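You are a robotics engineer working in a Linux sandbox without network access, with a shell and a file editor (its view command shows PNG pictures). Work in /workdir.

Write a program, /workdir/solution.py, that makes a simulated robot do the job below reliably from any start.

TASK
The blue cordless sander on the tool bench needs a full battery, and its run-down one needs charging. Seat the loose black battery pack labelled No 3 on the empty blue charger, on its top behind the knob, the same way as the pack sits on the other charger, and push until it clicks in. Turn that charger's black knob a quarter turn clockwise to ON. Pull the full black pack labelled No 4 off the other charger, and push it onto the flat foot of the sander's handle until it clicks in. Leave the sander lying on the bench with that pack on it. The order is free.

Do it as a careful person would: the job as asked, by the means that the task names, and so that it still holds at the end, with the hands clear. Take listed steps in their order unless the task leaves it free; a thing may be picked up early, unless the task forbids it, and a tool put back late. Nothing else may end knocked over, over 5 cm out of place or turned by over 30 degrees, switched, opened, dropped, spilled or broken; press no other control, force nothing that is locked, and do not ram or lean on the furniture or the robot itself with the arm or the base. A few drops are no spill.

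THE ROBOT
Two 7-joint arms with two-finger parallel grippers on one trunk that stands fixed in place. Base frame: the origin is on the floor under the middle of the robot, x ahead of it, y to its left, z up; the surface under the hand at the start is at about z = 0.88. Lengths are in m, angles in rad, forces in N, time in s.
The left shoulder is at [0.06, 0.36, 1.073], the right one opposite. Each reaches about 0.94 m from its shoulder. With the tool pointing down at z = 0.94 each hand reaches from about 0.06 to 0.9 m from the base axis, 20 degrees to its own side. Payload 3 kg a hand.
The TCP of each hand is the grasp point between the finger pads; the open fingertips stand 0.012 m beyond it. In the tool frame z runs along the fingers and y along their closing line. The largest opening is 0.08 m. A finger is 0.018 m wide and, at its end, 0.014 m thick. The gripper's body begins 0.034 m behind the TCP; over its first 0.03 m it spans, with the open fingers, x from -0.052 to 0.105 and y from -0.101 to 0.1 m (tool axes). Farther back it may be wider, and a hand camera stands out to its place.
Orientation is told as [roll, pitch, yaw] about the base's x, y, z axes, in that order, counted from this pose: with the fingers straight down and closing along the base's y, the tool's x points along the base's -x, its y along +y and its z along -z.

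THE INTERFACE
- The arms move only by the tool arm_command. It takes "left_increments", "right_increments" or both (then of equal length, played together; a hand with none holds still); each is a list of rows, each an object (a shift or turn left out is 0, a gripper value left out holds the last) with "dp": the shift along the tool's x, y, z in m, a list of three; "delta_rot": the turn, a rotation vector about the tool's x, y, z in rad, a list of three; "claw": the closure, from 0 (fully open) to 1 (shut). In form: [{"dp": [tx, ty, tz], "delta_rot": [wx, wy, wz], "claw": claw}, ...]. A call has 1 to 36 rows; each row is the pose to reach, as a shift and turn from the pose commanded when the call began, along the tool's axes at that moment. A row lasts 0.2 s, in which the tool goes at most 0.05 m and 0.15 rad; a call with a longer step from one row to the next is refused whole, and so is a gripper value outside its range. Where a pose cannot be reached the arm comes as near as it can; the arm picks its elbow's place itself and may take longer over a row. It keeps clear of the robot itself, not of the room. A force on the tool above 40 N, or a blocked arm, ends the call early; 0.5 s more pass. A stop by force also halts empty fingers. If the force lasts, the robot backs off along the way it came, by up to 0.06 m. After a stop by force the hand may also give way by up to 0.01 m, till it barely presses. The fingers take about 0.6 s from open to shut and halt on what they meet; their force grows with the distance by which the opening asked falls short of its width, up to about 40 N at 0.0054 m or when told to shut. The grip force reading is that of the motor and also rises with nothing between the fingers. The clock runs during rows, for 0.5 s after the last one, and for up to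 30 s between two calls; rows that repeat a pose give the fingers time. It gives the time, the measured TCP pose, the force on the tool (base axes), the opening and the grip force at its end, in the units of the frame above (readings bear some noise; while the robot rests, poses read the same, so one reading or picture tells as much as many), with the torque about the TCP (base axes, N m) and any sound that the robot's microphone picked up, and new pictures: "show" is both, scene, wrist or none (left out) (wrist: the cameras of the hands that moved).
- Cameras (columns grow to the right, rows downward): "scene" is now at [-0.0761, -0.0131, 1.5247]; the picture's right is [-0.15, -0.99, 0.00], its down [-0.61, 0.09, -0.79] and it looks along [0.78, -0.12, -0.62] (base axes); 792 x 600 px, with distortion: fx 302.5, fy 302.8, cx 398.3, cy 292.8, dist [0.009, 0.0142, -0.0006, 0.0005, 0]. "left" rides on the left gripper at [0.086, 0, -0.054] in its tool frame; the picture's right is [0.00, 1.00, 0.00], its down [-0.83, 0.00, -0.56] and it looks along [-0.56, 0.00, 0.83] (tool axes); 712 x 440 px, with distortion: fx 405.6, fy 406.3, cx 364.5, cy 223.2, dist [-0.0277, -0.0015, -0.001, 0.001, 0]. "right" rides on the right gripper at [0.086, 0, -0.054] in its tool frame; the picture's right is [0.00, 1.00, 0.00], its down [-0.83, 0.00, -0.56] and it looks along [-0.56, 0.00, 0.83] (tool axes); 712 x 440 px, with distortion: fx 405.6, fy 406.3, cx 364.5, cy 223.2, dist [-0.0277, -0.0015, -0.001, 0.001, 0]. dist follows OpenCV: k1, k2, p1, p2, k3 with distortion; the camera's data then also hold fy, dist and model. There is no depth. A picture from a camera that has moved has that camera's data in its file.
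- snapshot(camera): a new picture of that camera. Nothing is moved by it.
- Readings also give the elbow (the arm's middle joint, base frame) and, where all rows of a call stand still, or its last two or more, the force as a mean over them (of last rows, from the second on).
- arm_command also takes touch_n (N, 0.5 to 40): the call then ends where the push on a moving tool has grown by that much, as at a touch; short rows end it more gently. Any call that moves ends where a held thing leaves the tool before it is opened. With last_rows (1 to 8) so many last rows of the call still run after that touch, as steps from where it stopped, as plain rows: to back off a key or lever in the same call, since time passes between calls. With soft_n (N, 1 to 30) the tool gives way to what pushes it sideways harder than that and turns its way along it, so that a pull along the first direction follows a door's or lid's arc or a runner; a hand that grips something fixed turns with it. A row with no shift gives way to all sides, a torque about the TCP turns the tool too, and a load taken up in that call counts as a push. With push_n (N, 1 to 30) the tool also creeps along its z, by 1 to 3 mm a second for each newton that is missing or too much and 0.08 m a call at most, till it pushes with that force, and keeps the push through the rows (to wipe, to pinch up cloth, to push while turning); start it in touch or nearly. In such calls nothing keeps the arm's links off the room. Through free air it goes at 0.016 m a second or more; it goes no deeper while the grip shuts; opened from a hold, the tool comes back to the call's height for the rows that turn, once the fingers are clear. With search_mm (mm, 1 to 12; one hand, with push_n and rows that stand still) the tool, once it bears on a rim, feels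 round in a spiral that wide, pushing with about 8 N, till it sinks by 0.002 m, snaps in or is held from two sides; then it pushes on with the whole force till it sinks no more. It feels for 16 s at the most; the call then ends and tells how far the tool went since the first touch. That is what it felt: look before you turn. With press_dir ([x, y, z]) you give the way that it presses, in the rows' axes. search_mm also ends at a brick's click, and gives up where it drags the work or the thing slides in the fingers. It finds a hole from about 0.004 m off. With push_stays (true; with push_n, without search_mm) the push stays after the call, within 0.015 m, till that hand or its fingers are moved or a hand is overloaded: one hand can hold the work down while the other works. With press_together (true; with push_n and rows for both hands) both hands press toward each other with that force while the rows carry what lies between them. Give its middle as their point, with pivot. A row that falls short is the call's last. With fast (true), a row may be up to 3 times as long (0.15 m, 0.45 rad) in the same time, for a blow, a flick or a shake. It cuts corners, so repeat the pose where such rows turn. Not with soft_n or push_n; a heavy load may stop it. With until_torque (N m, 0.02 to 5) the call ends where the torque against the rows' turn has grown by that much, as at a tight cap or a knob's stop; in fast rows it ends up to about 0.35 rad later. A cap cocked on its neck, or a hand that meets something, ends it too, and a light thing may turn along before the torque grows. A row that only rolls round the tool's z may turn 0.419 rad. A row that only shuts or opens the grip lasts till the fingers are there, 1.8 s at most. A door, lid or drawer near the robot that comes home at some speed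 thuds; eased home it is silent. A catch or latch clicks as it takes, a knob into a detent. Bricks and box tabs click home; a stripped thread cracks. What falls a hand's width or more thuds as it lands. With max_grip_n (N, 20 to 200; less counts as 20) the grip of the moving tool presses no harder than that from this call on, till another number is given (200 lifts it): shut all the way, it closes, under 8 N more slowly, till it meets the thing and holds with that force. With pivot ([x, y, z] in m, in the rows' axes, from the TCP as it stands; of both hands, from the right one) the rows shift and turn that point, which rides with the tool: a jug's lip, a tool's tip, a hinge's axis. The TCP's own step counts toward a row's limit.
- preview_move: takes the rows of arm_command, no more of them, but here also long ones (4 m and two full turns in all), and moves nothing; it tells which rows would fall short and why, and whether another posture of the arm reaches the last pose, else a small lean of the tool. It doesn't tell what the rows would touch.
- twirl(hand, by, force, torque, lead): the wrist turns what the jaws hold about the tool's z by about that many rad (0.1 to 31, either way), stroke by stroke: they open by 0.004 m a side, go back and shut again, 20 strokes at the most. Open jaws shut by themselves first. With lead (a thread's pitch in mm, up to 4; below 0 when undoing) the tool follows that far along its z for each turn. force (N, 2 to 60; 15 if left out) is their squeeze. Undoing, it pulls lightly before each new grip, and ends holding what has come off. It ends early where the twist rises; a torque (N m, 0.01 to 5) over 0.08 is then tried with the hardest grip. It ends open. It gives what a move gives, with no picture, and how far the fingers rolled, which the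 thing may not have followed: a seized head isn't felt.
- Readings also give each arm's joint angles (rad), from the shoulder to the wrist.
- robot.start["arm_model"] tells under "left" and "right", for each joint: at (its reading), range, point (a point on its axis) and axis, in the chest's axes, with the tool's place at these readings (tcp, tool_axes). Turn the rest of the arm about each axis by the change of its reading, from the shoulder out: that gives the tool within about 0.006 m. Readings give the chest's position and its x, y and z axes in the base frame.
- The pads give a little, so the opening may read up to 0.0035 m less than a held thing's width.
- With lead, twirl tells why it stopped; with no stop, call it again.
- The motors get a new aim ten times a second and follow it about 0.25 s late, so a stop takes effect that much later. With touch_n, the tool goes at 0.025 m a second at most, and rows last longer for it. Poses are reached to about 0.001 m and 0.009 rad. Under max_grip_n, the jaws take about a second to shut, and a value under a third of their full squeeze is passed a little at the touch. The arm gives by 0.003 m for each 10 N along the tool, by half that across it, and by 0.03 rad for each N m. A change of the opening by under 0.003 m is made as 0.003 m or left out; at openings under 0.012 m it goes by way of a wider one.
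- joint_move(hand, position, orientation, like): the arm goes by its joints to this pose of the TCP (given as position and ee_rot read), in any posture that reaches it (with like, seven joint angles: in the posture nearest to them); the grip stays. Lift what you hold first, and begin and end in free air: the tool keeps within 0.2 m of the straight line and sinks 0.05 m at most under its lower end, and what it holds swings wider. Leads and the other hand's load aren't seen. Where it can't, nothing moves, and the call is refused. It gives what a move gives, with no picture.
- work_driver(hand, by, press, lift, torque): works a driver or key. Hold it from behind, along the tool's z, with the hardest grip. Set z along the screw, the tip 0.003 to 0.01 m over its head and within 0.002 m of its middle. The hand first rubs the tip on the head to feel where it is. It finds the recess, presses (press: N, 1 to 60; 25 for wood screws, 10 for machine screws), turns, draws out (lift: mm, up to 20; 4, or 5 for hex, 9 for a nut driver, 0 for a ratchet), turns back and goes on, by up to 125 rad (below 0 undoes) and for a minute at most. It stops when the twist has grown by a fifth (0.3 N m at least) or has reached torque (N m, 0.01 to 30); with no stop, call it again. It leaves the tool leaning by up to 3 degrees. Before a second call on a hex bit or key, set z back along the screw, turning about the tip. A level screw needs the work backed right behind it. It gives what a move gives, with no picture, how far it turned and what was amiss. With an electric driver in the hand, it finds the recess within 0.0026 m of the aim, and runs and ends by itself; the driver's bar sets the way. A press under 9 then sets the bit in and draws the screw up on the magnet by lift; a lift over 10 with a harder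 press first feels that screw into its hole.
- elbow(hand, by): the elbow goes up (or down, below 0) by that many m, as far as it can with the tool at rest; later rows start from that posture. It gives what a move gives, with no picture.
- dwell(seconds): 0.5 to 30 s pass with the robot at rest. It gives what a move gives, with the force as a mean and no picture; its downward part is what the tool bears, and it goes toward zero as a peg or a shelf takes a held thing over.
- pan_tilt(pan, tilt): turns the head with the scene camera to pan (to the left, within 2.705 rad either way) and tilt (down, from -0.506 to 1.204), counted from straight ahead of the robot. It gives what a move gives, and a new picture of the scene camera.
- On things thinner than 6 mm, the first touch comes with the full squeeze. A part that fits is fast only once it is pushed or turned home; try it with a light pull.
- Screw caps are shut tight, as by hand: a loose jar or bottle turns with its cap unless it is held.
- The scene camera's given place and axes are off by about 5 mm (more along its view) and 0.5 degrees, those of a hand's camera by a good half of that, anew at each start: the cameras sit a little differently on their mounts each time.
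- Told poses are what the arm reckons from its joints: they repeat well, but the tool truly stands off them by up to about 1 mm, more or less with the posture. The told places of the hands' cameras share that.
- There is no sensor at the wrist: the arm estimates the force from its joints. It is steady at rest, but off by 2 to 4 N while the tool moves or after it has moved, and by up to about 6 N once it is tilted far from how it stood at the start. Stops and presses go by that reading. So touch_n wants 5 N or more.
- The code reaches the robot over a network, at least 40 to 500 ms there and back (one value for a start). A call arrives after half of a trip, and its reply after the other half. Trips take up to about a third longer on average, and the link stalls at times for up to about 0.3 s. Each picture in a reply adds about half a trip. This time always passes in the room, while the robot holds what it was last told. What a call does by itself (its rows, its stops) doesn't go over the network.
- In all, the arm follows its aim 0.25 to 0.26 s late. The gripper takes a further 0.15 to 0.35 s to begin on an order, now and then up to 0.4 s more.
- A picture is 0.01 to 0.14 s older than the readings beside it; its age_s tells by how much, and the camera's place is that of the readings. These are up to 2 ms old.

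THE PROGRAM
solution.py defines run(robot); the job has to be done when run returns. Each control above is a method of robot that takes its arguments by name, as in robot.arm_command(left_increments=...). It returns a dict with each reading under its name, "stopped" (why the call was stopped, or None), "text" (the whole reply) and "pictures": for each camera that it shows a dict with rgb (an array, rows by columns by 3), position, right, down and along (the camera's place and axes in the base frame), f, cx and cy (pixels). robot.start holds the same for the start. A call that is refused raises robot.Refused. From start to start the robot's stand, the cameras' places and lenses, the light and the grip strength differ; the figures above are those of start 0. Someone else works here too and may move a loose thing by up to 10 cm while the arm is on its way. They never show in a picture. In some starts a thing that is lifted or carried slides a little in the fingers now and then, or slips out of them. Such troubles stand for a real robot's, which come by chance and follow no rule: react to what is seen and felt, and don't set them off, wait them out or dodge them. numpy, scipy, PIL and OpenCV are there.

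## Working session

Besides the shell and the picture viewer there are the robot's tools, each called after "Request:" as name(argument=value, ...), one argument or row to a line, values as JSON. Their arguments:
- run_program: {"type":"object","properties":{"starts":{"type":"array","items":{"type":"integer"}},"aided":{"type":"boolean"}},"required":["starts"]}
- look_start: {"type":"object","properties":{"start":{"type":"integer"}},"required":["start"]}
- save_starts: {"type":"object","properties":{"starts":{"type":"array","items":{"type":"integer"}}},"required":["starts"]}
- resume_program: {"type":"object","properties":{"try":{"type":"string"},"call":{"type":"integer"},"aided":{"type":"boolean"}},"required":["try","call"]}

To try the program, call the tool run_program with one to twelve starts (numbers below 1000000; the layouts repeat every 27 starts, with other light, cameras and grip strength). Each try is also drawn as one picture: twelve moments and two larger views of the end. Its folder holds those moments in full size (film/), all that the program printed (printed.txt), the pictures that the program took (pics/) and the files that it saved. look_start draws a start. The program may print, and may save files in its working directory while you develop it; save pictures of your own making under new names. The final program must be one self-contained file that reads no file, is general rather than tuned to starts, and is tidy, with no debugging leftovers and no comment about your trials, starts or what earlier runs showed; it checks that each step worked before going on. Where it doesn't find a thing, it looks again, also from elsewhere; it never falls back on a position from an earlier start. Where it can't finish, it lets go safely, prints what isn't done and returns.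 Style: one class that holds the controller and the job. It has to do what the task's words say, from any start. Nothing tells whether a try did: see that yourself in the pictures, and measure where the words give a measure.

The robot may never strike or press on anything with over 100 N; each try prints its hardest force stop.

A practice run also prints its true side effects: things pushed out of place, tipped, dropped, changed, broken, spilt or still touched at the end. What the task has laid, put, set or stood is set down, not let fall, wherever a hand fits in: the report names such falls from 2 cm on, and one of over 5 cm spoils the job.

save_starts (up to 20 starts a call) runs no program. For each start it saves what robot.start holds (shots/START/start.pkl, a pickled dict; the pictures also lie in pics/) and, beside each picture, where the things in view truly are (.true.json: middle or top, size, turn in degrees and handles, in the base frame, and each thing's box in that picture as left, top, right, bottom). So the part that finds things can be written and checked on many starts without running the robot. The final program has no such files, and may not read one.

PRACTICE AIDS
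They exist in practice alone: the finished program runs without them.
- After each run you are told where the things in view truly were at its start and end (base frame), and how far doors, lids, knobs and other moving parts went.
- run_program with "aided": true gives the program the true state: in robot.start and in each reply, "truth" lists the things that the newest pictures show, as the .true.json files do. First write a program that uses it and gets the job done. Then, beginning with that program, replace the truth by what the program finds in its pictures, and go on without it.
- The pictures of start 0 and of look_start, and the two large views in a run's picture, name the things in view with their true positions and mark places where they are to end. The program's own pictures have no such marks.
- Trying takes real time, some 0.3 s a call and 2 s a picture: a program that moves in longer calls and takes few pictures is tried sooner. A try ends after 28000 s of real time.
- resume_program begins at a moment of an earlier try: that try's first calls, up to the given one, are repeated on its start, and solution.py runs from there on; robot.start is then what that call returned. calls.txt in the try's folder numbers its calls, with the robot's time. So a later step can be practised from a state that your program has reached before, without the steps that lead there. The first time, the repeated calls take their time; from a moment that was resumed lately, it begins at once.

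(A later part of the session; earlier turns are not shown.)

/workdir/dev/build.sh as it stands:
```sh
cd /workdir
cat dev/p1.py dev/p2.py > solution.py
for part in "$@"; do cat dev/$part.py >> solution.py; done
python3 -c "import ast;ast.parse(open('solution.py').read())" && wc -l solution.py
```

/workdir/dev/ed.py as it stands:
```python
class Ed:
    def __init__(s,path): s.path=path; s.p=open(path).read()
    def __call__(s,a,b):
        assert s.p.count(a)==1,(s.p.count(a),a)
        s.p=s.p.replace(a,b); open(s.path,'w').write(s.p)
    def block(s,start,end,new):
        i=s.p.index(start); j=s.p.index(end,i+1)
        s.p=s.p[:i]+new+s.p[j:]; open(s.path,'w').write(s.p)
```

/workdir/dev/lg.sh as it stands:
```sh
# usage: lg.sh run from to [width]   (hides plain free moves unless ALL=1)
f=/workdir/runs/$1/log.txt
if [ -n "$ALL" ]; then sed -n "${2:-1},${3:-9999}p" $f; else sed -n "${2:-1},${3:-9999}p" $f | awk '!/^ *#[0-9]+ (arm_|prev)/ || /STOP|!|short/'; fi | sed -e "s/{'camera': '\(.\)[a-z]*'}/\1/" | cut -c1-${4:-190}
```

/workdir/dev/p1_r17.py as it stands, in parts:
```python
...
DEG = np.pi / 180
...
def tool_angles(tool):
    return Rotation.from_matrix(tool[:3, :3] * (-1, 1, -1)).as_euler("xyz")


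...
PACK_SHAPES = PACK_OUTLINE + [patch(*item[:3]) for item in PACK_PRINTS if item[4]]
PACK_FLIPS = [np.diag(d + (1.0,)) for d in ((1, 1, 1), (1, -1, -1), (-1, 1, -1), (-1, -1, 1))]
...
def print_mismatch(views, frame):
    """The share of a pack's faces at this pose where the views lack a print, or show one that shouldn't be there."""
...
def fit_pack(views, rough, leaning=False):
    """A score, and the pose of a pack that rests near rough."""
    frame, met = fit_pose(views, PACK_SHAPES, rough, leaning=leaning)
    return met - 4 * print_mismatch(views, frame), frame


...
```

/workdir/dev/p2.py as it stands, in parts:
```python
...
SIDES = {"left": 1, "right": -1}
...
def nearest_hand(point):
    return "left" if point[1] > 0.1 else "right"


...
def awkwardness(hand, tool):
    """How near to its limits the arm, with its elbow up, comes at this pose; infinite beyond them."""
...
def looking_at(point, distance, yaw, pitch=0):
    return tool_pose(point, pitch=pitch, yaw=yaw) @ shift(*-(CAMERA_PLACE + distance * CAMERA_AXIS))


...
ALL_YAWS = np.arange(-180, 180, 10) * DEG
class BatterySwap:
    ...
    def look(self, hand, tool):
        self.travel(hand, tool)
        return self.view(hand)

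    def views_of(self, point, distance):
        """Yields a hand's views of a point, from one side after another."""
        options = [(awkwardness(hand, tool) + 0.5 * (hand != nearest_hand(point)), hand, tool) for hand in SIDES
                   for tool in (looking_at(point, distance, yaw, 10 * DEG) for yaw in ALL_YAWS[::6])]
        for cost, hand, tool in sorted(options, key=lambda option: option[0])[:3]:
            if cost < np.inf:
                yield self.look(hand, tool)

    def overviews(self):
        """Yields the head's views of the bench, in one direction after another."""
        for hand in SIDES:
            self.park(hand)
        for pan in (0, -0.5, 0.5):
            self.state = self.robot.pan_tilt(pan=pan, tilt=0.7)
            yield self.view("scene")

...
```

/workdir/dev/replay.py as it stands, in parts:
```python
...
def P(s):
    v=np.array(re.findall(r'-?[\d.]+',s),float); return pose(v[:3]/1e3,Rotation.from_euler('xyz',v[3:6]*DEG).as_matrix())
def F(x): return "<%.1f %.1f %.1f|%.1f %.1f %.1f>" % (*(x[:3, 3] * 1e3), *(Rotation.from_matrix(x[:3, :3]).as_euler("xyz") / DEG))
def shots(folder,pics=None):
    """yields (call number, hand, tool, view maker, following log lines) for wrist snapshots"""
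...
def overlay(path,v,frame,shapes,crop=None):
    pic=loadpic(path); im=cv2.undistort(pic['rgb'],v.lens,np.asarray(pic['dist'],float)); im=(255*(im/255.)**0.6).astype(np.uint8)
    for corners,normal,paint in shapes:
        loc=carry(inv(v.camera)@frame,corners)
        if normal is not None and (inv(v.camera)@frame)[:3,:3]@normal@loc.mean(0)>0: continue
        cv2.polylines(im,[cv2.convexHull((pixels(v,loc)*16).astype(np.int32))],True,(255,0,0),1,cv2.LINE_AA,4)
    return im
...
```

Request:
run_program(
  starts=[0,1,2],
  aided=true,
)

```text
start 0: the program ran to its end; ended at 417 s after 162 calls; force stops 1, the hardest at 50 N; side effects: none; picture: runs/017_start0/film.png
truly, at the start (base frame, m): right battery charger middle [0.75, -0.03, 1.055], turned -90.0 degrees; right battery charger switch middle [0.54, -0.065, 0.945], turned to 0.0 degrees (shut 0.0, open 90.0); left battery charger middle [0.75, 0.23, 1.055], turned -90.0 degrees; cordless sander middle [0.528, -0.39, 0.916], turned -90.0 degrees
truly, at the end (base frame, m): right battery charger middle [0.75, -0.03, 1.055], turned -90.0 degrees; right battery charger switch middle [0.54, -0.065, 0.945], turned to 1.5 degrees (shut 0.0, open 90.0); left battery charger middle [0.75, 0.23, 1.055], turned -90.0 degrees; cordless sander middle [0.528, -0.39, 0.916], turned -90.0 degrees; battery pack middle [0.381, -0.155, 0.91], turned 0.0 degrees; cordless sander trigger middle [0.522, -0.411, 0.916], slid to -0.0 (shut 0.0, open 0.006); drivers drawer middle [0.524, 0.0, 0.751], slid to 0.0 (shut 0.0, open 0.337); left battery charger switch middle [0.54, 0.195, 0.945], turned to 90.0 degrees (shut 0.0, open 90.0); spanners drawer middle [0.524, -0.5, 0.751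], slid to 0.0 (shut 0.0, open 0.337)
truly, parts that move: right battery charger switch turns from 0 (shut) to 90 (open) degrees: 0 at the start, 0 to 1.5 on the way, 1.5 at the end; cordless sander trigger slides from 0 (shut) to 6 (open) mm: -0 at the start, -0 to -0 on the way, -0 at the end; left battery charger switch turns from 0 (shut) to 90 (open) degrees: 90 at the start, 90 to 90 on the way, 90 at the end; drivers drawer slides from 0 (shut) to 337 (open) mm: 0 at the start, 0 to 0 on the way, 0 at the end; spanners drawer slides from 0 (shut) to 337 (open) mm: 0 at the start, 0 to 0 on the way, 0 at the end

start 1: the program ran to its end; ended at 551 s after 256 calls; force stops 0; side effects: none; picture: runs/017_start1/film.png
truly, at the start (base frame, m): right battery charger middle [0.75, 0.07, 1.055], turned -90.0 degrees; right battery charger switch middle [0.54, 0.035, 0.945], turned to 0.0 degrees (shut 0.0, open 90.0); left battery charger middle [0.75, 0.33, 1.055], turned -90.0 degrees; cordless sander middle [0.528, -0.29, 0.916], turned -90.0 degrees
truly, at the end (base frame, m): right battery charger middle [0.75, 0.07, 1.055], turned -90.0 degrees; right battery charger switch middle [0.54, 0.035, 0.945], turned to 0.0 degrees (shut 0.0, open 90.0); left battery charger middle [0.75, 0.33, 1.055], turned -90.0 degrees; cordless sander middle [0.528, -0.29, 0.916], turned -90.0 degrees; battery pack middle [0.333, -0.047, 0.91], turned 14.0 degrees; cordless sander trigger middle [0.522, -0.311, 0.916], slid to -0.0 (shut 0.0, open 0.006); drivers drawer middle [0.524, 0.1, 0.751], slid to 0.0 (shut 0.0, open 0.337); left battery charger switch middle [0.54, 0.295, 0.945], turned to 90.0 degrees (shut 0.0, open 90.0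); battery pack middle [0.63, 0.33, 0.96], turned -90.0 degrees
truly, parts that move: right battery charger switch turns from 0 (shut) to 90 (open) degrees: 0 at the start, 0 to 0 on the way, 0 at the end; left battery charger switch turns from 0 (shut) to 90 (open) degrees: 90 at the start, 90 to 90 on the way, 90 at the end; cordless sander trigger slides from 0 (shut) to 6 (open) mm: -0 at the start, -0 to -0 on the way, -0 at the end; drivers drawer slides from 0 (shut) to 337 (open) mm: 0 at the start, 0 to 0 on the way, 0 at the end; spanners drawer slides from 0 (shut) to 337 (open) mm: 0 at the start, 0 to 0 on the way, 0 at the end; first screw cabinet drawer slides from 0 (shut) to 120 (open) mm: -0 at the start, -0 to -0 on the way, -0 at the end; seventh screw cabinet drawer slides from 0 (shut) to 120 (open) mm: 0 at the start, 0 to 0 on the way, 0 at the end

start 2: the program ran to its end; ended at 448 s after 193 calls; force stops 1, the hardest at 40 N; side effects: none; picture: runs/017_start2/film.png
truly, at the start (base frame, m): right battery charger middle [0.75, 0.02, 1.055], turned -90.0 degrees; right battery charger switch middle [0.54, -0.015, 0.945], turned to 0.0 degrees (shut 0.0, open 90.0); left battery charger middle [0.75, 0.28, 1.055], turned -90.0 degrees; cordless sander middle [0.528, -0.34, 0.916], turned -90.0 degrees
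truly, at the end (base frame, m): right battery charger middle [0.75, 0.02, 1.055], turned -90.0 degrees; left battery charger middle [0.75, 0.28, 1.055], turned -90.0 degrees; cordless sander middle [0.528, -0.34, 0.916], turned -90.0 degrees; battery pack middle [0.379, -0.106, 0.91], turned 0.0 degrees; cordless sander trigger middle [0.522, -0.361, 0.916], slid to -0.0 (shut 0.0, open 0.006); drivers drawer middle [0.524, 0.05, 0.751], slid to 0.0 (shut 0.0, open 0.337); left battery charger switch middle [0.54, 0.245, 0.945], turned to 90.0 degrees (shut 0.0, open 90.0); spanners drawer middle [0.524, -0.45, 0.751], slid to 0.0 (shut 0.0, open 0.337)
truly, parts that move: right battery charger switch turns from 0 (shut) to 90 (open) degrees: 0 at the start, 0 to 3.9 on the way, 3.9 at the end; cordless sander trigger slides from 0 (shut) to 6 (open) mm: -0 at the start, -0 to -0 on the way, -0 at the end; left battery charger switch turns from 0 (shut) to 90 (open) degrees: 90 at the start, 90 to 90 on the way, 90 at the end; drivers drawer slides from 0 (shut) to 337 (open) mm: 0 at the start, 0 to 0 on the way, 0 at the end; spanners drawer slides from 0 (shut) to 337 (open) mm: 0 at the start, 0 to 0 on the way, 0 at the end
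```

```bash
cd /workdir; mkdir -p data/r17 && for s in 0 1 2; do mkdir -p data/r17/s$s; cp runs/017_start$s/log.txt runs/017_start$s/pics/* data/r17/s$s/; done; grep -n "SCENE\|RELEASED\|RECOVERED\|FAILED\|drag\|STOP.*force on the tool r\|leaning\|EXC" runs/017_start*/log.txt | cut -c1-220
```

```text
runs/017_start0/log.txt:60: SCENE -0.048 0.07 0
runs/017_start0/log.txt:85: RELEASED <493.5 4.3 971.2|0.0 0.0 -0.1>
runs/017_start0/log.txt:127:  =search_leaning_pack [6]  4.2s
runs/017_start0/log.txt:175: RECOVERED
runs/017_start0/log.txt:176: SCENE -0.085 0.035 90
runs/017_start0/log.txt:203: RELEASED <456.4 -30.7 913.2|0.0 0.0 89.9>
runs/017_start0/log.txt:209: >drag_pack 
runs/017_start0/log.txt:250: RECOVERED
runs/017_start0/log.txt:251: SCENE 0.0 0.012 90
runs/017_start0/log.txt:277: RELEASED <541.4 -53.8 993.2|0.0 0.0 89.9>
runs/017_start0/log.txt:318:  =search_leaning_pack [6]  6.2s
runs/017_start0/log.txt:363: RECOVERED
runs/017_start1/log.txt:60: SCENE 0.06 -0.047 0
runs/017_start1/log.txt:85: RELEASED <600.7 -13.6 992.7|0.0 0.0 -0.1>
runs/017_start1/log.txt:127:  =search_leaning_pack [6]  4.2s
runs/017_start1/log.txt:158: >drag_pack 
runs/017_start1/log.txt:352: SCENE -0.043 0.06 80
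runs/017_start1/log.txt:407: RELEASED <497.8 93.6 992.7|0.0 0.0 79.9>
runs/017_start1/log.txt:454: RECOVERED
runs/017_start1/log.txt:455: SCENE 0.01 0.075 20
runs/017_start1/log.txt:480: RELEASED <550.9 108.5 970.7|0.0 0.0 19.9>
runs/017_start1/log.txt:534: RECOVERED
runs/017_start2/log.txt:60: SCENE 0.05 0.155 10
runs/017_start2/log.txt:85: RELEASED <590.3 139.6 961.5|0.0 0.0 10.0>
runs/017_start2/log.txt:129: >drag_pack 
runs/017_start2/log.txt:205: RECOVERED
runs/017_start2/log.txt:206: SCENE 0.06 0.118 90
runs/017_start2/log.txt:233: RELEASED <600.3 102.6 961.5|0.0 0.0 90.0>
runs/017_start2/log.txt:277:  =search_leaning_pack [6]  7.0s
runs/017_start2/log.txt:326: RECOVERED
runs/017_start2/log.txt:327: SCENE -0.03 -0.02 45
runs/017_start2/log.txt:354: RELEASED <510.4 -35.5 993.5|0.0 0.0 45.0>
runs/017_start2/log.txt:395:  =search_leaning_pack [6]  5.8s
runs/017_start2/log.txt:440: RECOVERED
```

View /workdir/runs/017_start0/film.png

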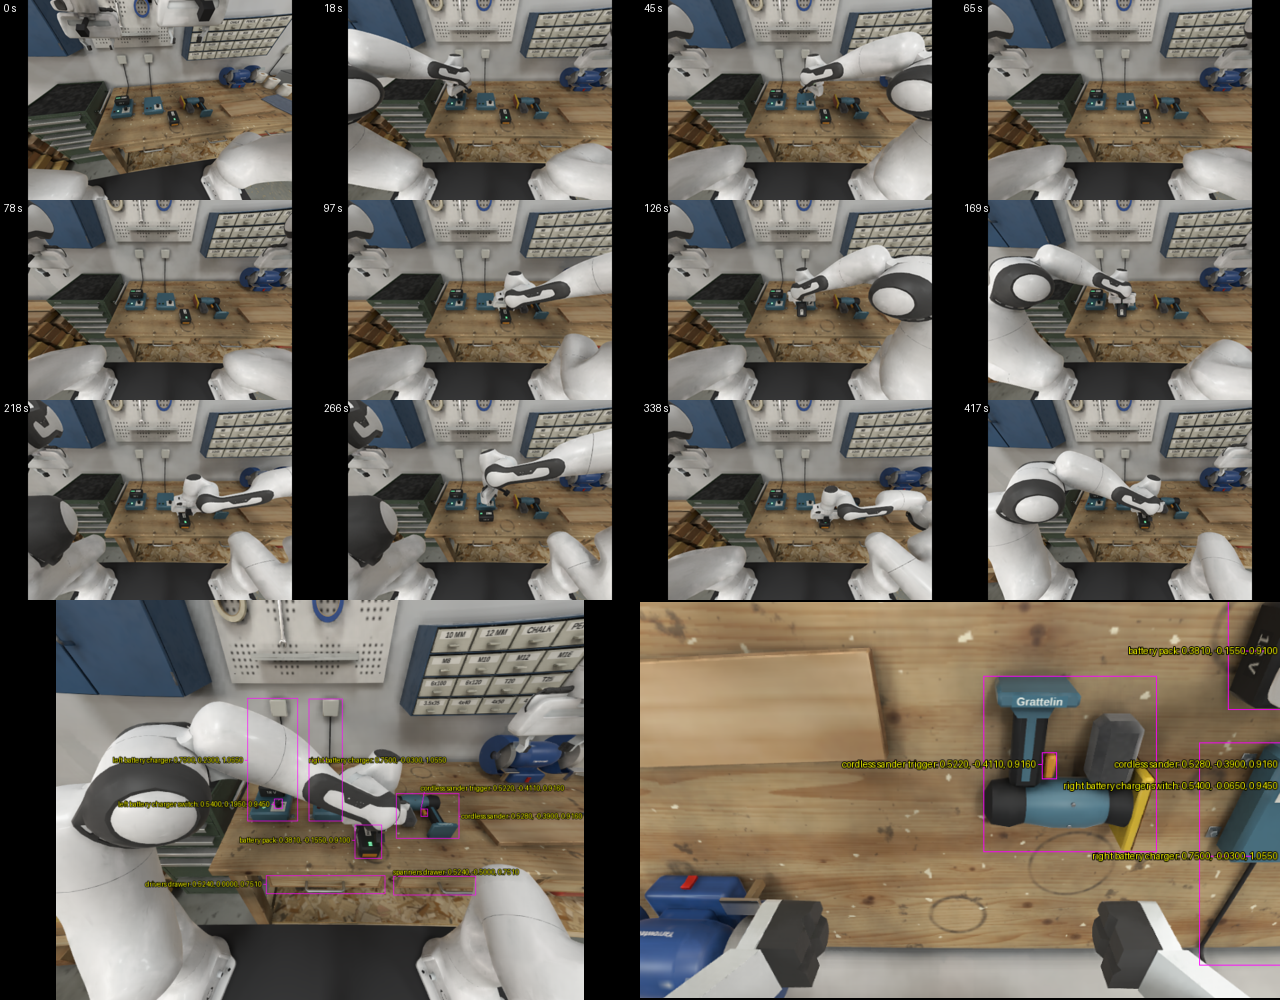

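```bash
cd /workdir && grep -n "STOP" runs/017_start*/log.txt | grep -v "TOUCH" | cut -c1-330; sh dev/lg.sh 017_start1 85 352 170 | grep -v "identify_pack\|accept_pack False" | head -150
```

```text
runs/017_start0/log.txt:199: #93 arm_  r n6 t237 p[457.2,-30.1,939.7] r[-2.9,0.2,89.1] F[0.1,-1.8,-4.7] o72.0 q[147,-17,-107,133,-27,43,-30] STOP row 5 (right hand): the force on the tool passed its limit at 50 N (the readings are from 
runs/017_start1/log.txt:192:   #86 arm_  r n19 t194 p[398.1,-60.0,1011.5] r[0.4,0.2,107.5] F[-1.5,0.2,-0.6] o0.0 q[73,-14,-31,141,-9,52,-59] STOP row 5 (right hand): the held thing left the tool; the commanded pose is now the measured o
runs/017_start1/log.txt:235:   #103 arm_  l n20 t229 p[401.2,-67.3,1012.4] r[0.1,39.8,-87.9] F[0.6,0.2,-1.4] o7.8 q[39,27,24,92,-26,101,-20] STOP row 5 (left hand): the held thing left the tool; the commanded pose is now the measured on
runs/017_start1/log.txt:271:   #122 arm_  l n20 t271 p[405.1,-64.6,1012.0] r[-0.1,45.0,-89.1] F[2.0,1.0,-1.3] o0.0 q[44,29,20,88,-28,106,-22] STOP row 4 (left hand): the held thing left the tool; the commanded pose is now the measured on
runs/017_start1/log.txt:401: #195 arm_  r n20 t423 p[412.1,-16.3,1018.0] r[0.1,0.0,-22.7] F[-1.3,-1.2,-0.4] o21.6 q[72,-7,-28,134,-4,52,70] STOP row 11 (right hand): the held thing left the tool; the commanded pose is now the measured  !heard: thud
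runs/017_start1/log.txt:441:   #212 arm_  r n20 t457 p[383.0,-51.5,954.5] r[0.1,-0.4,19.5] F[-0.9,-0.3,-0.7] o28.1 q[56,-7,-13,146,-3,41,26] STOP row 20 (right hand): the held thing left the tool; the commanded pose is now the measured 
runs/017_start1/log.txt:510:   #250 arm_  l n20 t537 p[355.1,-50.6,1078.7] r[0.0,0.2,-175.5] F[0.8,0.4,-1.4] o61.9 q[35,-8,19,126,3,61,-123] STOP row 19 (left hand): the held thing left the tool; the commanded pose is now the measured o !heard: thud
runs/017_start2/log.txt:231:  #121 arm_  r n1 t271 p[600.6,102.9,964.3] r[-0.3,0.6,89.6] F[-0.9,-0.1,0.5] o80.0 q[80,50,-56,82,41,70,-70] STOP row 1 (right hand): the force on the tool passed its limit at 40 N (the readings are from 
 RELEASED <600.7 -13.6 992.7|0.0 0.0 -0.1>
 >find_pack 
  #54 snap r Tb(600 -82 916 y-172 t90)
  =fit_pack (-1.092,<596.0 -9.6 908.7|0.0 0.0 -0.4>)  
  =fit_pack (0.951,<600.1 -82.7 912.2|90.0 0.0 8.3>)  
  =fit_pack (0.091,<620.6 -91.5 930.9|81.6 90.0 0.0>)  
  =fit_pack (0.384,<599.2 -77.1 917.9|180.0 0.0 8.5>)  
  =fit_pack (-0.079,<615.0 -54.9 906.1|180.0 0.0 99.1>)  
  #56 snap r
  =fit_pack (-1.017,<594.4 -7.4 907.1|0.0 0.0 3.2>)  
  =fit_pack (0.987,<601.4 -82.6 912.1|90.0 0.0 8.3>)  
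  =fit_pack (0.280,<600.3 -76.7 918.7|180.0 0.0 8.4>)  
  =fit_pack (-0.398,<591.3 -72.1 933.5|38.1 90.0 0.0>)  
  =fit_pack (-0.660,<621.5 -54.4 913.3|90.0 0.0 99.3>)  
  #58 snap r
  =fit_pack (-0.764,<594.3 -24.6 909.4|0.0 0.0 1.2>)  
  =fit_pack (0.975,<603.1 -84.4 910.8|90.0 0.0 8.3>)  
  =fit_pack (0.036,<606.7 -85.9 909.4|180.0 0.0 0.8>)  
  =fit_pack (-0.371,<585.3 -69.3 936.6|-84.8 90.0 0.0>)  
  =fit_pack (-0.274,<587.1 -66.4 909.5|180.0 0.0 -89.6>)  
  =search_leaning_pack [6]  4.2s
  =fit_pack (0.817,<601.0 -83.6 913.5|88.2 -0.5 8.1>)  
  =fit_pack (0.817,<601.0 -83.6 913.5|88.2 -0.5 8.1>)  
  =fit_pack (0.817,<601.0 -83.6 913.5|88.2 -0.5 8.1>)  
  =fit_pack (0.817,<601.0 -83.6 913.5|88.2 -0.5 8.1>)  
  =fit_pack (0.817,<601.0 -83.6 913.5|88.2 -0.5 8.1>)  
  =fit_pack (0.817,<601.0 -83.6 913.5|88.2 -0.5 8.1>)  
  #60 pan_ {'pan': 0,'tilt': 0.7}
  #61 snap s
  #64 snap r
  =fit_pack (-1.054,<599.4 -16.3 908.3|0.0 0.0 -4.4>)  
  =fit_pack (0.796,<600.5 -81.9 912.8|90.0 0.0 8.4>)  
  =fit_pack (0.107,<599.2 -74.8 918.7|180.0 0.0 9.3>)  
  =fit_pack (0.048,<619.2 -93.1 935.6|-94.6 90.0 0.0>)  
  =fit_pack (0.057,<619.6 -81.8 908.4|180.0 0.0 95.7>)  
  =accept_pack True <600.5 -81.9 915.1|90.0 0.0 8.4> 
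 >drag_pack 
  #67 arm_ {'touch_n': 8} r n20 t154 p[600.3,-82.9,964.1] r[-0.1,-0.1,60.3] F[-0.9,-1.3,2.7] o0.0 q[60,20,-35,112,15,52,-43] STOP row 13 (right hand): TOUCH; the commande
  >find_pack 
   #74 snap r Tb(382 -54 916 y-174 t90)
   =fit_pack (0.944,<383.6 -53.9 910.9|90.0 0.0 5.8>)  
   =accept_pack True <383.6 -53.9 915.1|90.0 0.0 5.8> 
 =plan (right,G41,<380.6 -56.2 933.7|-120.0 -90.0 0.0>)  4.7s
 >pick_up right,G41
  #78 snap r
  =fit_pack (0.859,<381.7 -55.1 912.3|90.0 0.0 5.9>)  
  =accept_pack True <381.7 -55.1 915.1|90.0 0.0 5.9> 
  #84 snap r Tb(381 -55 941 y-174 t90)
  =fit_held_pack (0.581,<14.0 -1.1 33.4|-89.9 44.3 -179.9>)  
  =well_held True <379.5 -56.8 937.6|90.0 0.3 5.9> held <14.0 -1.1 33.4|-89.9 44.3 -179.9> 
 =pick_up True  
 >set_down <380.6 -56.2 933.7|-120.0 -90.0 0.0>
  >hover <380.6 -56.2 933.7|-120.0 -90.0 0.0>
   #86 arm_  r n19 t194 p[398.1,-60.0,1011.5] r[0.4,0.2,107.5] F[-1.5,0.2,-0.6] o0.0 q[73,-14,-31,141,-9,52,-59] STOP row 5 (right hand): the held thing left the tool; th
   =well_held False <403.2 -73.2 978.2|90.7 -44.1 107.1> held <14.0 -1.1 33.4|-89.9 44.3 -179.9> 
  =hover False  
  >recover right
   >put_down 
    >let_go right
   >find_pack 
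    #90 snap r Tb(401 -36 916 y-88 t90)
    =fit_pack (-0.407,<405.1 -69.8 909.4|90.0 -0.0 92.2>)  
    =fit_pack (1.000,<403.4 -35.1 910.7|90.0 0.0 91.8>)  
    =fit_pack (0.171,<409.5 -22.9 903.0|180.0 0.0 91.7>)  
    =fit_pack (-1.139,<403.6 -54.5 937.0|-2.9 90.0 0.0>)  
    =fit_pack (-0.630,<427.3 -12.7 915.2|90.0 0.0 -178.0>)  
    =accept_pack True <403.4 -35.1 915.1|90.0 -0.0 91.8> 
 =plan (left,G35,<380.6 -56.2 933.7|30.0 90.0 0.0>)  5.8s
 >pick_up left,G35
  #96 snap l
  =fit_pack (1.000,<400.6 -34.6 913.5|90.0 -0.0 92.1>)  
  =accept_pack True <400.6 -34.6 915.1|90.0 -0.0 92.1> 
  #102 snap l Tb(401 -35 941 y-88 t91)
  =fit_held_pack (1.000,<13.1 -0.5 32.7|-90.2 -44.3 0.3>)  
  =well_held True <400.1 -34.4 938.4|90.2 -0.5 91.9> held <13.1 -0.5 32.7|-90.2 -44.3 0.3> 
 =pick_up True  
 >set_down <380.6 -56.2 933.7|30.0 90.0 0.0>
  >hover <380.6 -56.2 933.7|30.0 90.0 0.0>
   #103 arm_  l n20 t229 p[401.2,-67.3,1012.4] r[0.1,39.8,-87.9] F[0.6,0.2,-1.4] o7.8 q[39,27,24,92,-26,101,-20] STOP row 5 (left hand): the held thing left the tool; the
   =well_held False <399.7 -36.4 995.6|89.9 4.5 91.8> held <13.1 -0.5 32.7|-90.2 -44.3 0.3> 
  =hover False  
  >recover left
   >put_down 
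    >let_go left
   >find_pack 
    #109 snap r Tb(404 -35 916 y-89 t90)
    =fit_pack (1.000,<406.5 -34.7 911.1|90.0 0.0 90.7>)  
    =accept_pack True <406.5 -34.7 915.1|90.0 0.0 90.7> 
 =plan (left,G35,<380.6 -56.2 933.7|30.0 90.0 0.0>)  5.9s
 >pick_up left,G35
  #115 snap l
  =fit_pack (1.000,<403.9 -33.3 913.8|90.0 0.0 91.1>)  
  =accept_pack True <403.9 -33.3 915.1|90.0 0.0 91.1> 
  #121 snap l Tb(405 -34 940 y-89 t90)
  =fit_held_pack (1.000,<13.3 -0.4 32.8|-90.1 -44.5 -0.2>)  
  =well_held True <404.0 -32.9 938.4|89.9 -0.4 91.1> held <13.3 -0.4 32.8|-90.1 -44.5 -0.2> 
 =pick_up True  
 >set_down <380.6 -56.2 933.7|30.0 90.0 0.0>
  >hover <380.6 -56.2 933.7|30.0 90.0 0.0>
   #122 arm_  l n20 t271 p[405.1,-64.6,1012.0] r[-0.1,45.0,-89.1] F[2.0,1.0,-1.3] o0.0 q[44,29,20,88,-28,106,-22] STOP row 4 (left hand): the held thing left the tool; th
   =well_held False <404.1 -32.0 998.2|89.9 -0.4 91.1> held <13.3 -0.4 32.8|-90.1 -44.5 -0.2> 
  =hover False  
  >recover left
   >put_down 
    >let_go left
   >find_pack 
    #128 snap r Tb(409 -37 916 y-89 t90)
    =fit_pack (1.000,<411.0 -37.2 911.1|90.0 0.0 90.2>)  
    =accept_pack True <411.0 -37.2 915.1|90.0 0.0 90.2> 
 =plan (left,G35,<380.6 -56.2 933.7|60.0 90.0 0.0>)  6.1s
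 >pick_up left,G35
  #134 snap l
  =fit_pack (0.972,<408.7 -35.9 913.8|90.0 0.0 90.5>)  
  =accept_pack True <408.7 -35.9 915.1|90.0 0.0 90.5> 
  #140 snap l Tb(409 -36 940 y-89 t90)
  =fit_held_pack (1.000,<13.1 -0.6 32.7|-90.0 -44.4 -0.3>)  
  =well_held True <408.3 -35.0 938.2|90.0 -0.4 90.7> held <13.1 -0.6 32.7|-90.0 -44.4 -0.3> 
 =pick_up True  
 >set_down <380.6 -56.2 933.7|60.0 90.0 0.0>
  >hover <380.6 -56.2 933.7|60.0 90.0 0.0>
   #143 snap l Tb(383 -55 964 y-44 t90)
   =fit_held_pack (0.933,<12.0 -0.6 31.4|-90.1 -44.6 -0.4>)  
   =well_held True <379.9 -55.7 964.5|143.0 89.7 83.0> held <12.0 -0.6 31.4|-90.1 -44.6 -0.4> 
  =hover True  
  #144 arm_ {'touch_n': 7} l n20 t323 p[393.1,-49.9,966.4] r[0.1,-45.1,-150.4] F[0.7,2.2,-3.9] o59.5 q[21,15,18,119,39,71,-133] STOP row 18 (left hand): TOUCH; the comman
  >let_go left
 =plan (right,G23,<380.6 -56.2 908.7|0.0 0.0 -60.0>)  6.1s
 >pick_up right,G23
  #153 snap r Tb(383 -55 935 y123 t90)
  =fit_pack (0.828,<382.5 -54.4 933.4|59.5 90.0 0.0>)  
  =accept_pack True <380.6 -56.2 934.1|60.0 90.0 0.0> 
  #155 arm_ {'touch_n': 8} r n11 t350 p[384.3,-61.4,965.3] r[0.0,-45.0,119.9] F[0.5,0.0,1.3] o79.6 q[111,-47,-85,150,-3,36,-89] STOP row 11 (right hand): TOUCH; the comma
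  #159 snap r Tb(382 -56 960 y117 t90)
  =fit_held_pack (0.930,<17.3 -0.5 26.5|179.7 -45.8 0.1>)  
  =well_held True <381.6 -56.1 959.5|-169.5 89.2 131.1> held <17.3 -0.5 26.5|179.7 -45.8 0.1> 
 =pick_up True  
 >set_down <380.6 -56.2 908.7|0.0 0.0 -60.0>
  >hover <380.6 -56.2 908.7|0.0 0.0 -60.0>
   #161 snap r Tb(380 -56 939 y120 t1)
   =fit_held_pack (1.000,<17.1 -0.6 28.0|179.7 -44.5 0.2>)  
   =well_held True <381.2 -57.0 937.3|0.3 -1.2 -60.4> held <17.1 -0.6 28.0|179.7 -44.5 0.2> 
   #163 snap r Tb(379 -55 941 y120 t0)
   =fit_held_pack (1.000,<17.2 -0.4 28.6|179.7 -44.6 0.2>)  
   =well_held True <380.6 -56.4 938.9|0.0 -0.2 -59.9> held <17.2 -0.4 28.6|179.7 -44.6 0.2> 
  =hover True  
  #164 arm_ {'touch_n': 7} r n20 t365 p[363.7,-28.0,915.5] r[0.1,44.9,120.1] F[-0.8,0.3,-6.8] o72.0 q[97,14,-37,131,-33,66,-39] STOP row 18 (right hand): TOUCH; the comma
  >let_go right
 SCENE -0.043 0.06 80
```

```bash
cd /workdir && sh dev/build.sh && cat > dev/t17.py <<'E'
import sys; sys.path.insert(0,'dev')
from replay import *
from PIL import Image
ims=[]
for n,f,tool,make,lines in shots('data/r17/s1'):
    if n in (54,56,58,64):
        v=make(); fr=P('<600.5 -81.9 912.8|90.0 0.0 8.4>')
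        sc,fr=fit_pack([v],fr)
        print(n,f,sc,F(fr),np.round([print_mismatch([v],fr@fl) for fl in PACK_FLIPS],3))
        ims.append(overlay(f,v,fr,PACK_SHAPES))
Image.fromarray(np.vstack([np.hstack(ims[:2]),np.hstack(ims[2:])])).save('/tmp/a.png')
E
python3 dev/t17.py
```

```text
1255 solution.py
54 data/r17/s1/069_right.png 0.9506172839506173 <599.9 -82.6 912.3|90.0 0.0 8.3> [0.   0.23 0.   0.23]
56 data/r17/s1/071_right.png 0.987012987012987 <601.3 -82.4 912.1|90.0 0.0 8.3> [0.    0.209 0.    0.209]
58 data/r17/s1/074_right.png 0.9753086419753086 <603.2 -84.2 910.8|90.0 0.0 8.3> [0.    0.193 0.    0.193]
64 data/r17/s1/081_right.png 0.7958408091820228 <600.3 -81.9 912.9|90.0 0.0 8.4> [0.008 0.235 0.079 0.202]
```

View /tmp/a.png

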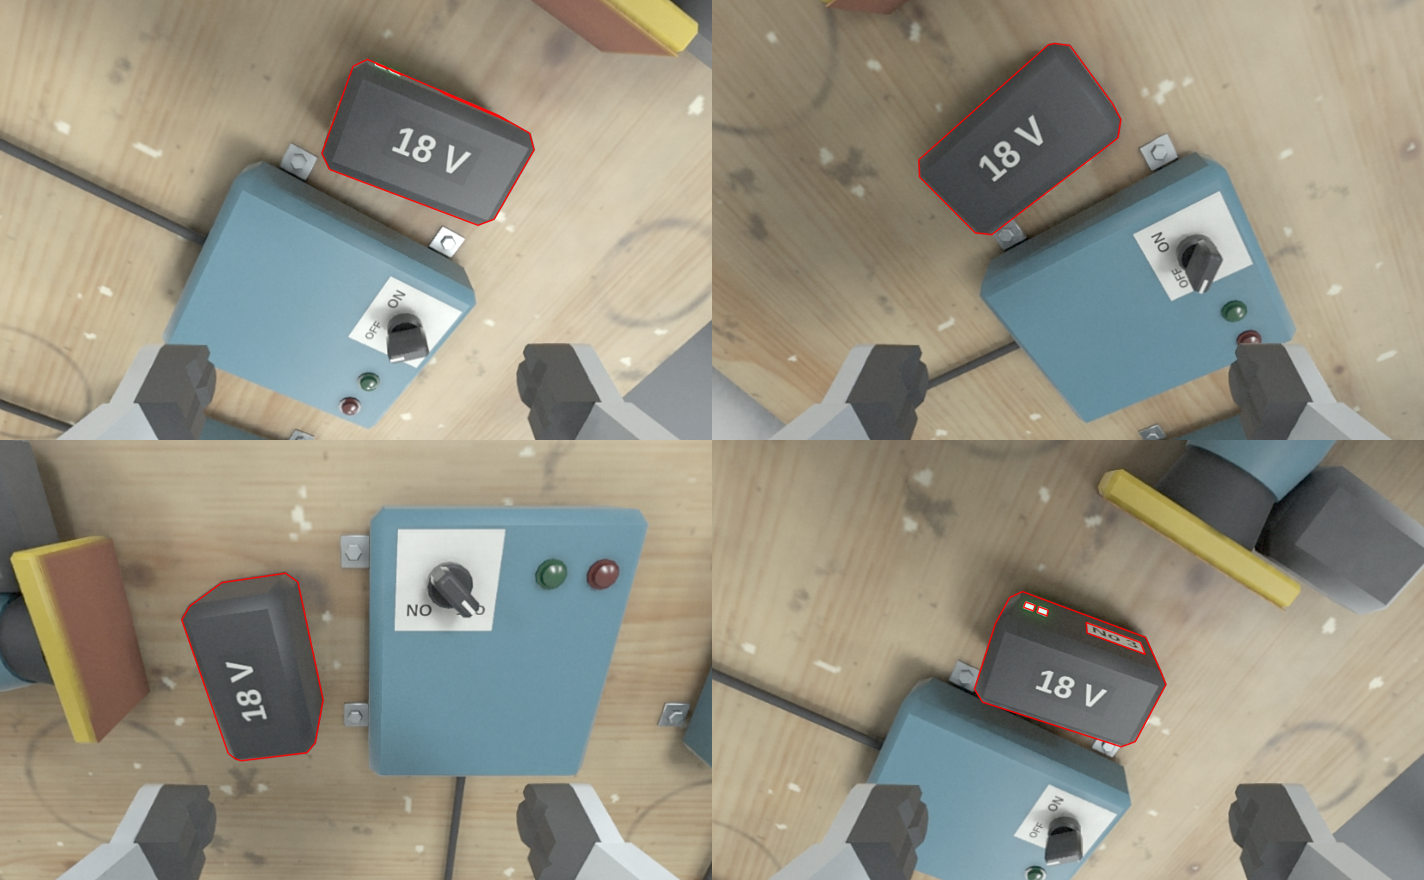

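```bash
cd /workdir && python3 - <<'E'
import sys; sys.path.insert(0,'dev')
from ed import Ed
e=Ed('dev/p2.py')
e.block('    def views_of(self, point, distance):','    def overviews(self):','''    def views_of(self, point, distance):
        """Yields a hand's views of a point: a steep one, then slanted ones from one side after another."""
        for pitch, count in ((10 * DEG, 1), (-10 * DEG, 3)):
            tools = [looking_at(point, distance, yaw, pitch) for yaw in ALL_YAWS[::6]]
            options = [(awkwardness(hand, tool) + 0.5 * (hand != nearest_hand(point)), hand, tool)
                       for hand, tool in product(SIDES, tools)]
            for cost, hand, tool in sorted(options, key=lambda option: option[0])[:count]:
                if cost < np.inf:
                    yield self.look(hand, tool)

''')
E
sh dev/build.sh && python3 - <<'E'
import sys; sys.path.insert(0,'/workdir/dev'); sys.path.insert(0,'/workdir')
from replay import *
for pt in ((0.38,-0.15,0.91),(0.6,-0.08,0.91),(0.6,0.1,0.91),(0.38,0.3,0.91),(0.63,0.23,.96),(0.63,0.43,.91),(0.48,-0.41,0.916),(0.32,0.05,.91)):
    point=np.array(pt)
    for pitch,count in ((10,1),(-10,3)):
        tools=[looking_at(point,0.28,yaw,pitch*DEG) for yaw in ALL_YAWS[::6]]
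        o=sorted([(awkwardness(h,t)+0.5*(h!=nearest_hand(point)),h,t) for h,t in product(SIDES,tools)],key=lambda o:o[0])[:count]
        print(pt,pitch,[(round(c,1),h[0],np.round(t[:3,3],2).tolist(),int(round(tool_angles(t)[2]/DEG))) for c,h,t in o])
E
```

```text
1257 solution.py
(0.38, -0.15, 0.91) 10 [(np.float64(0.0), 'r', [0.36, -0.18, 1.1], 60)]
(0.38, -0.15, 0.91) -10 [(np.float64(0.1), 'r', [0.43, -0.24, 1.07], 120), (np.float64(0.5), 'l', [0.43, -0.06, 1.07], -120), (np.float64(0.5), 'l', [0.33, -0.06, 1.07], -60)]
(0.6, -0.08, 0.91) 10 [(np.float64(0.3), 'r', [0.62, -0.11, 1.1], 120)]
(0.6, -0.08, 0.91) -10 [(np.float64(0.0), 'r', [0.55, -0.17, 1.07], 60), (np.float64(0.2), 'r', [0.5, -0.08, 1.07], 0), (np.float64(0.5), 'r', [0.65, -0.17, 1.07], 120)]
(0.6, 0.1, 0.91) 10 [(np.float64(0.7), 'l', [0.62, 0.13, 1.1], -120)]
(0.6, 0.1, 0.91) -10 [(np.float64(0.1), 'r', [0.55, 0.01, 1.07], 60), (np.float64(0.5), 'l', [0.55, 0.19, 1.07], -60), (np.float64(0.6), 'r', [0.5, 0.1, 1.07], 0)]
(0.38, 0.3, 0.91) 10 [(np.float64(0.1), 'l', [0.36, 0.33, 1.1], -60)]
(0.38, 0.3, 0.91) -10 [(np.float64(0.3), 'l', [0.43, 0.39, 1.07], -120), (np.float64(0.7), 'r', [0.33, 0.21, 1.07], 60), (np.float64(1.0), 'l', [0.33, 0.39, 1.07], -60)]
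(0.63, 0.23, 0.96) 10 [(np.float64(0.3), 'l', [0.61, 0.26, 1.15], -60)]
(0.63, 0.23, 0.96) -10 [(np.float64(0.0), 'l', [0.58, 0.32, 1.12], -60), (np.float64(0.1), 'l', [0.53, 0.23, 1.12], 0), (np.float64(1.0), 'l', [0.68, 0.32, 1.12], -120)]
(0.63, 0.43, 0.91) 10 [(np.float64(0.1), 'l', [0.61, 0.46, 1.1], -60)]
(0.63, 0.43, 0.91) -10 [(np.float64(0.0), 'l', [0.58, 0.52, 1.07], -60), (np.float64(0.0), 'l', [0.53, 0.43, 1.07], 0), (np.float64(0.8), 'l', [0.58, 0.34, 1.07], 60)]
(0.48, -0.41, 0.916) 10 [(np.float64(0.0), 'r', [0.46, -0.44, 1.1], 60)]
(0.48, -0.41, 0.916) -10 [(np.float64(0.1), 'r', [0.43, -0.5, 1.08], 60), (np.float64(0.4), 'r', [0.53, -0.5, 1.08], 120), (np.float64(0.7), 'r', [0.38, -0.41, 1.08], 0)]
(0.32, 0.05, 0.91) 10 [(np.float64(0.0), 'r', [0.34, 0.02, 1.1], 120)]
(0.32, 0.05, 0.91) -10 [(np.float64(0.0), 'r', [0.37, -0.04, 1.07], 120), (np.float64(0.2), 'r', [0.27, -0.04, 1.07], 60), (np.float64(0.4), 'r', [0.42, 0.05, 1.07], -180)]
```

```bash
cd /workdir && sh dev/build.sh trace && cp solution.py dev/sol_r18.py
```

```text
1333 solution.py
```

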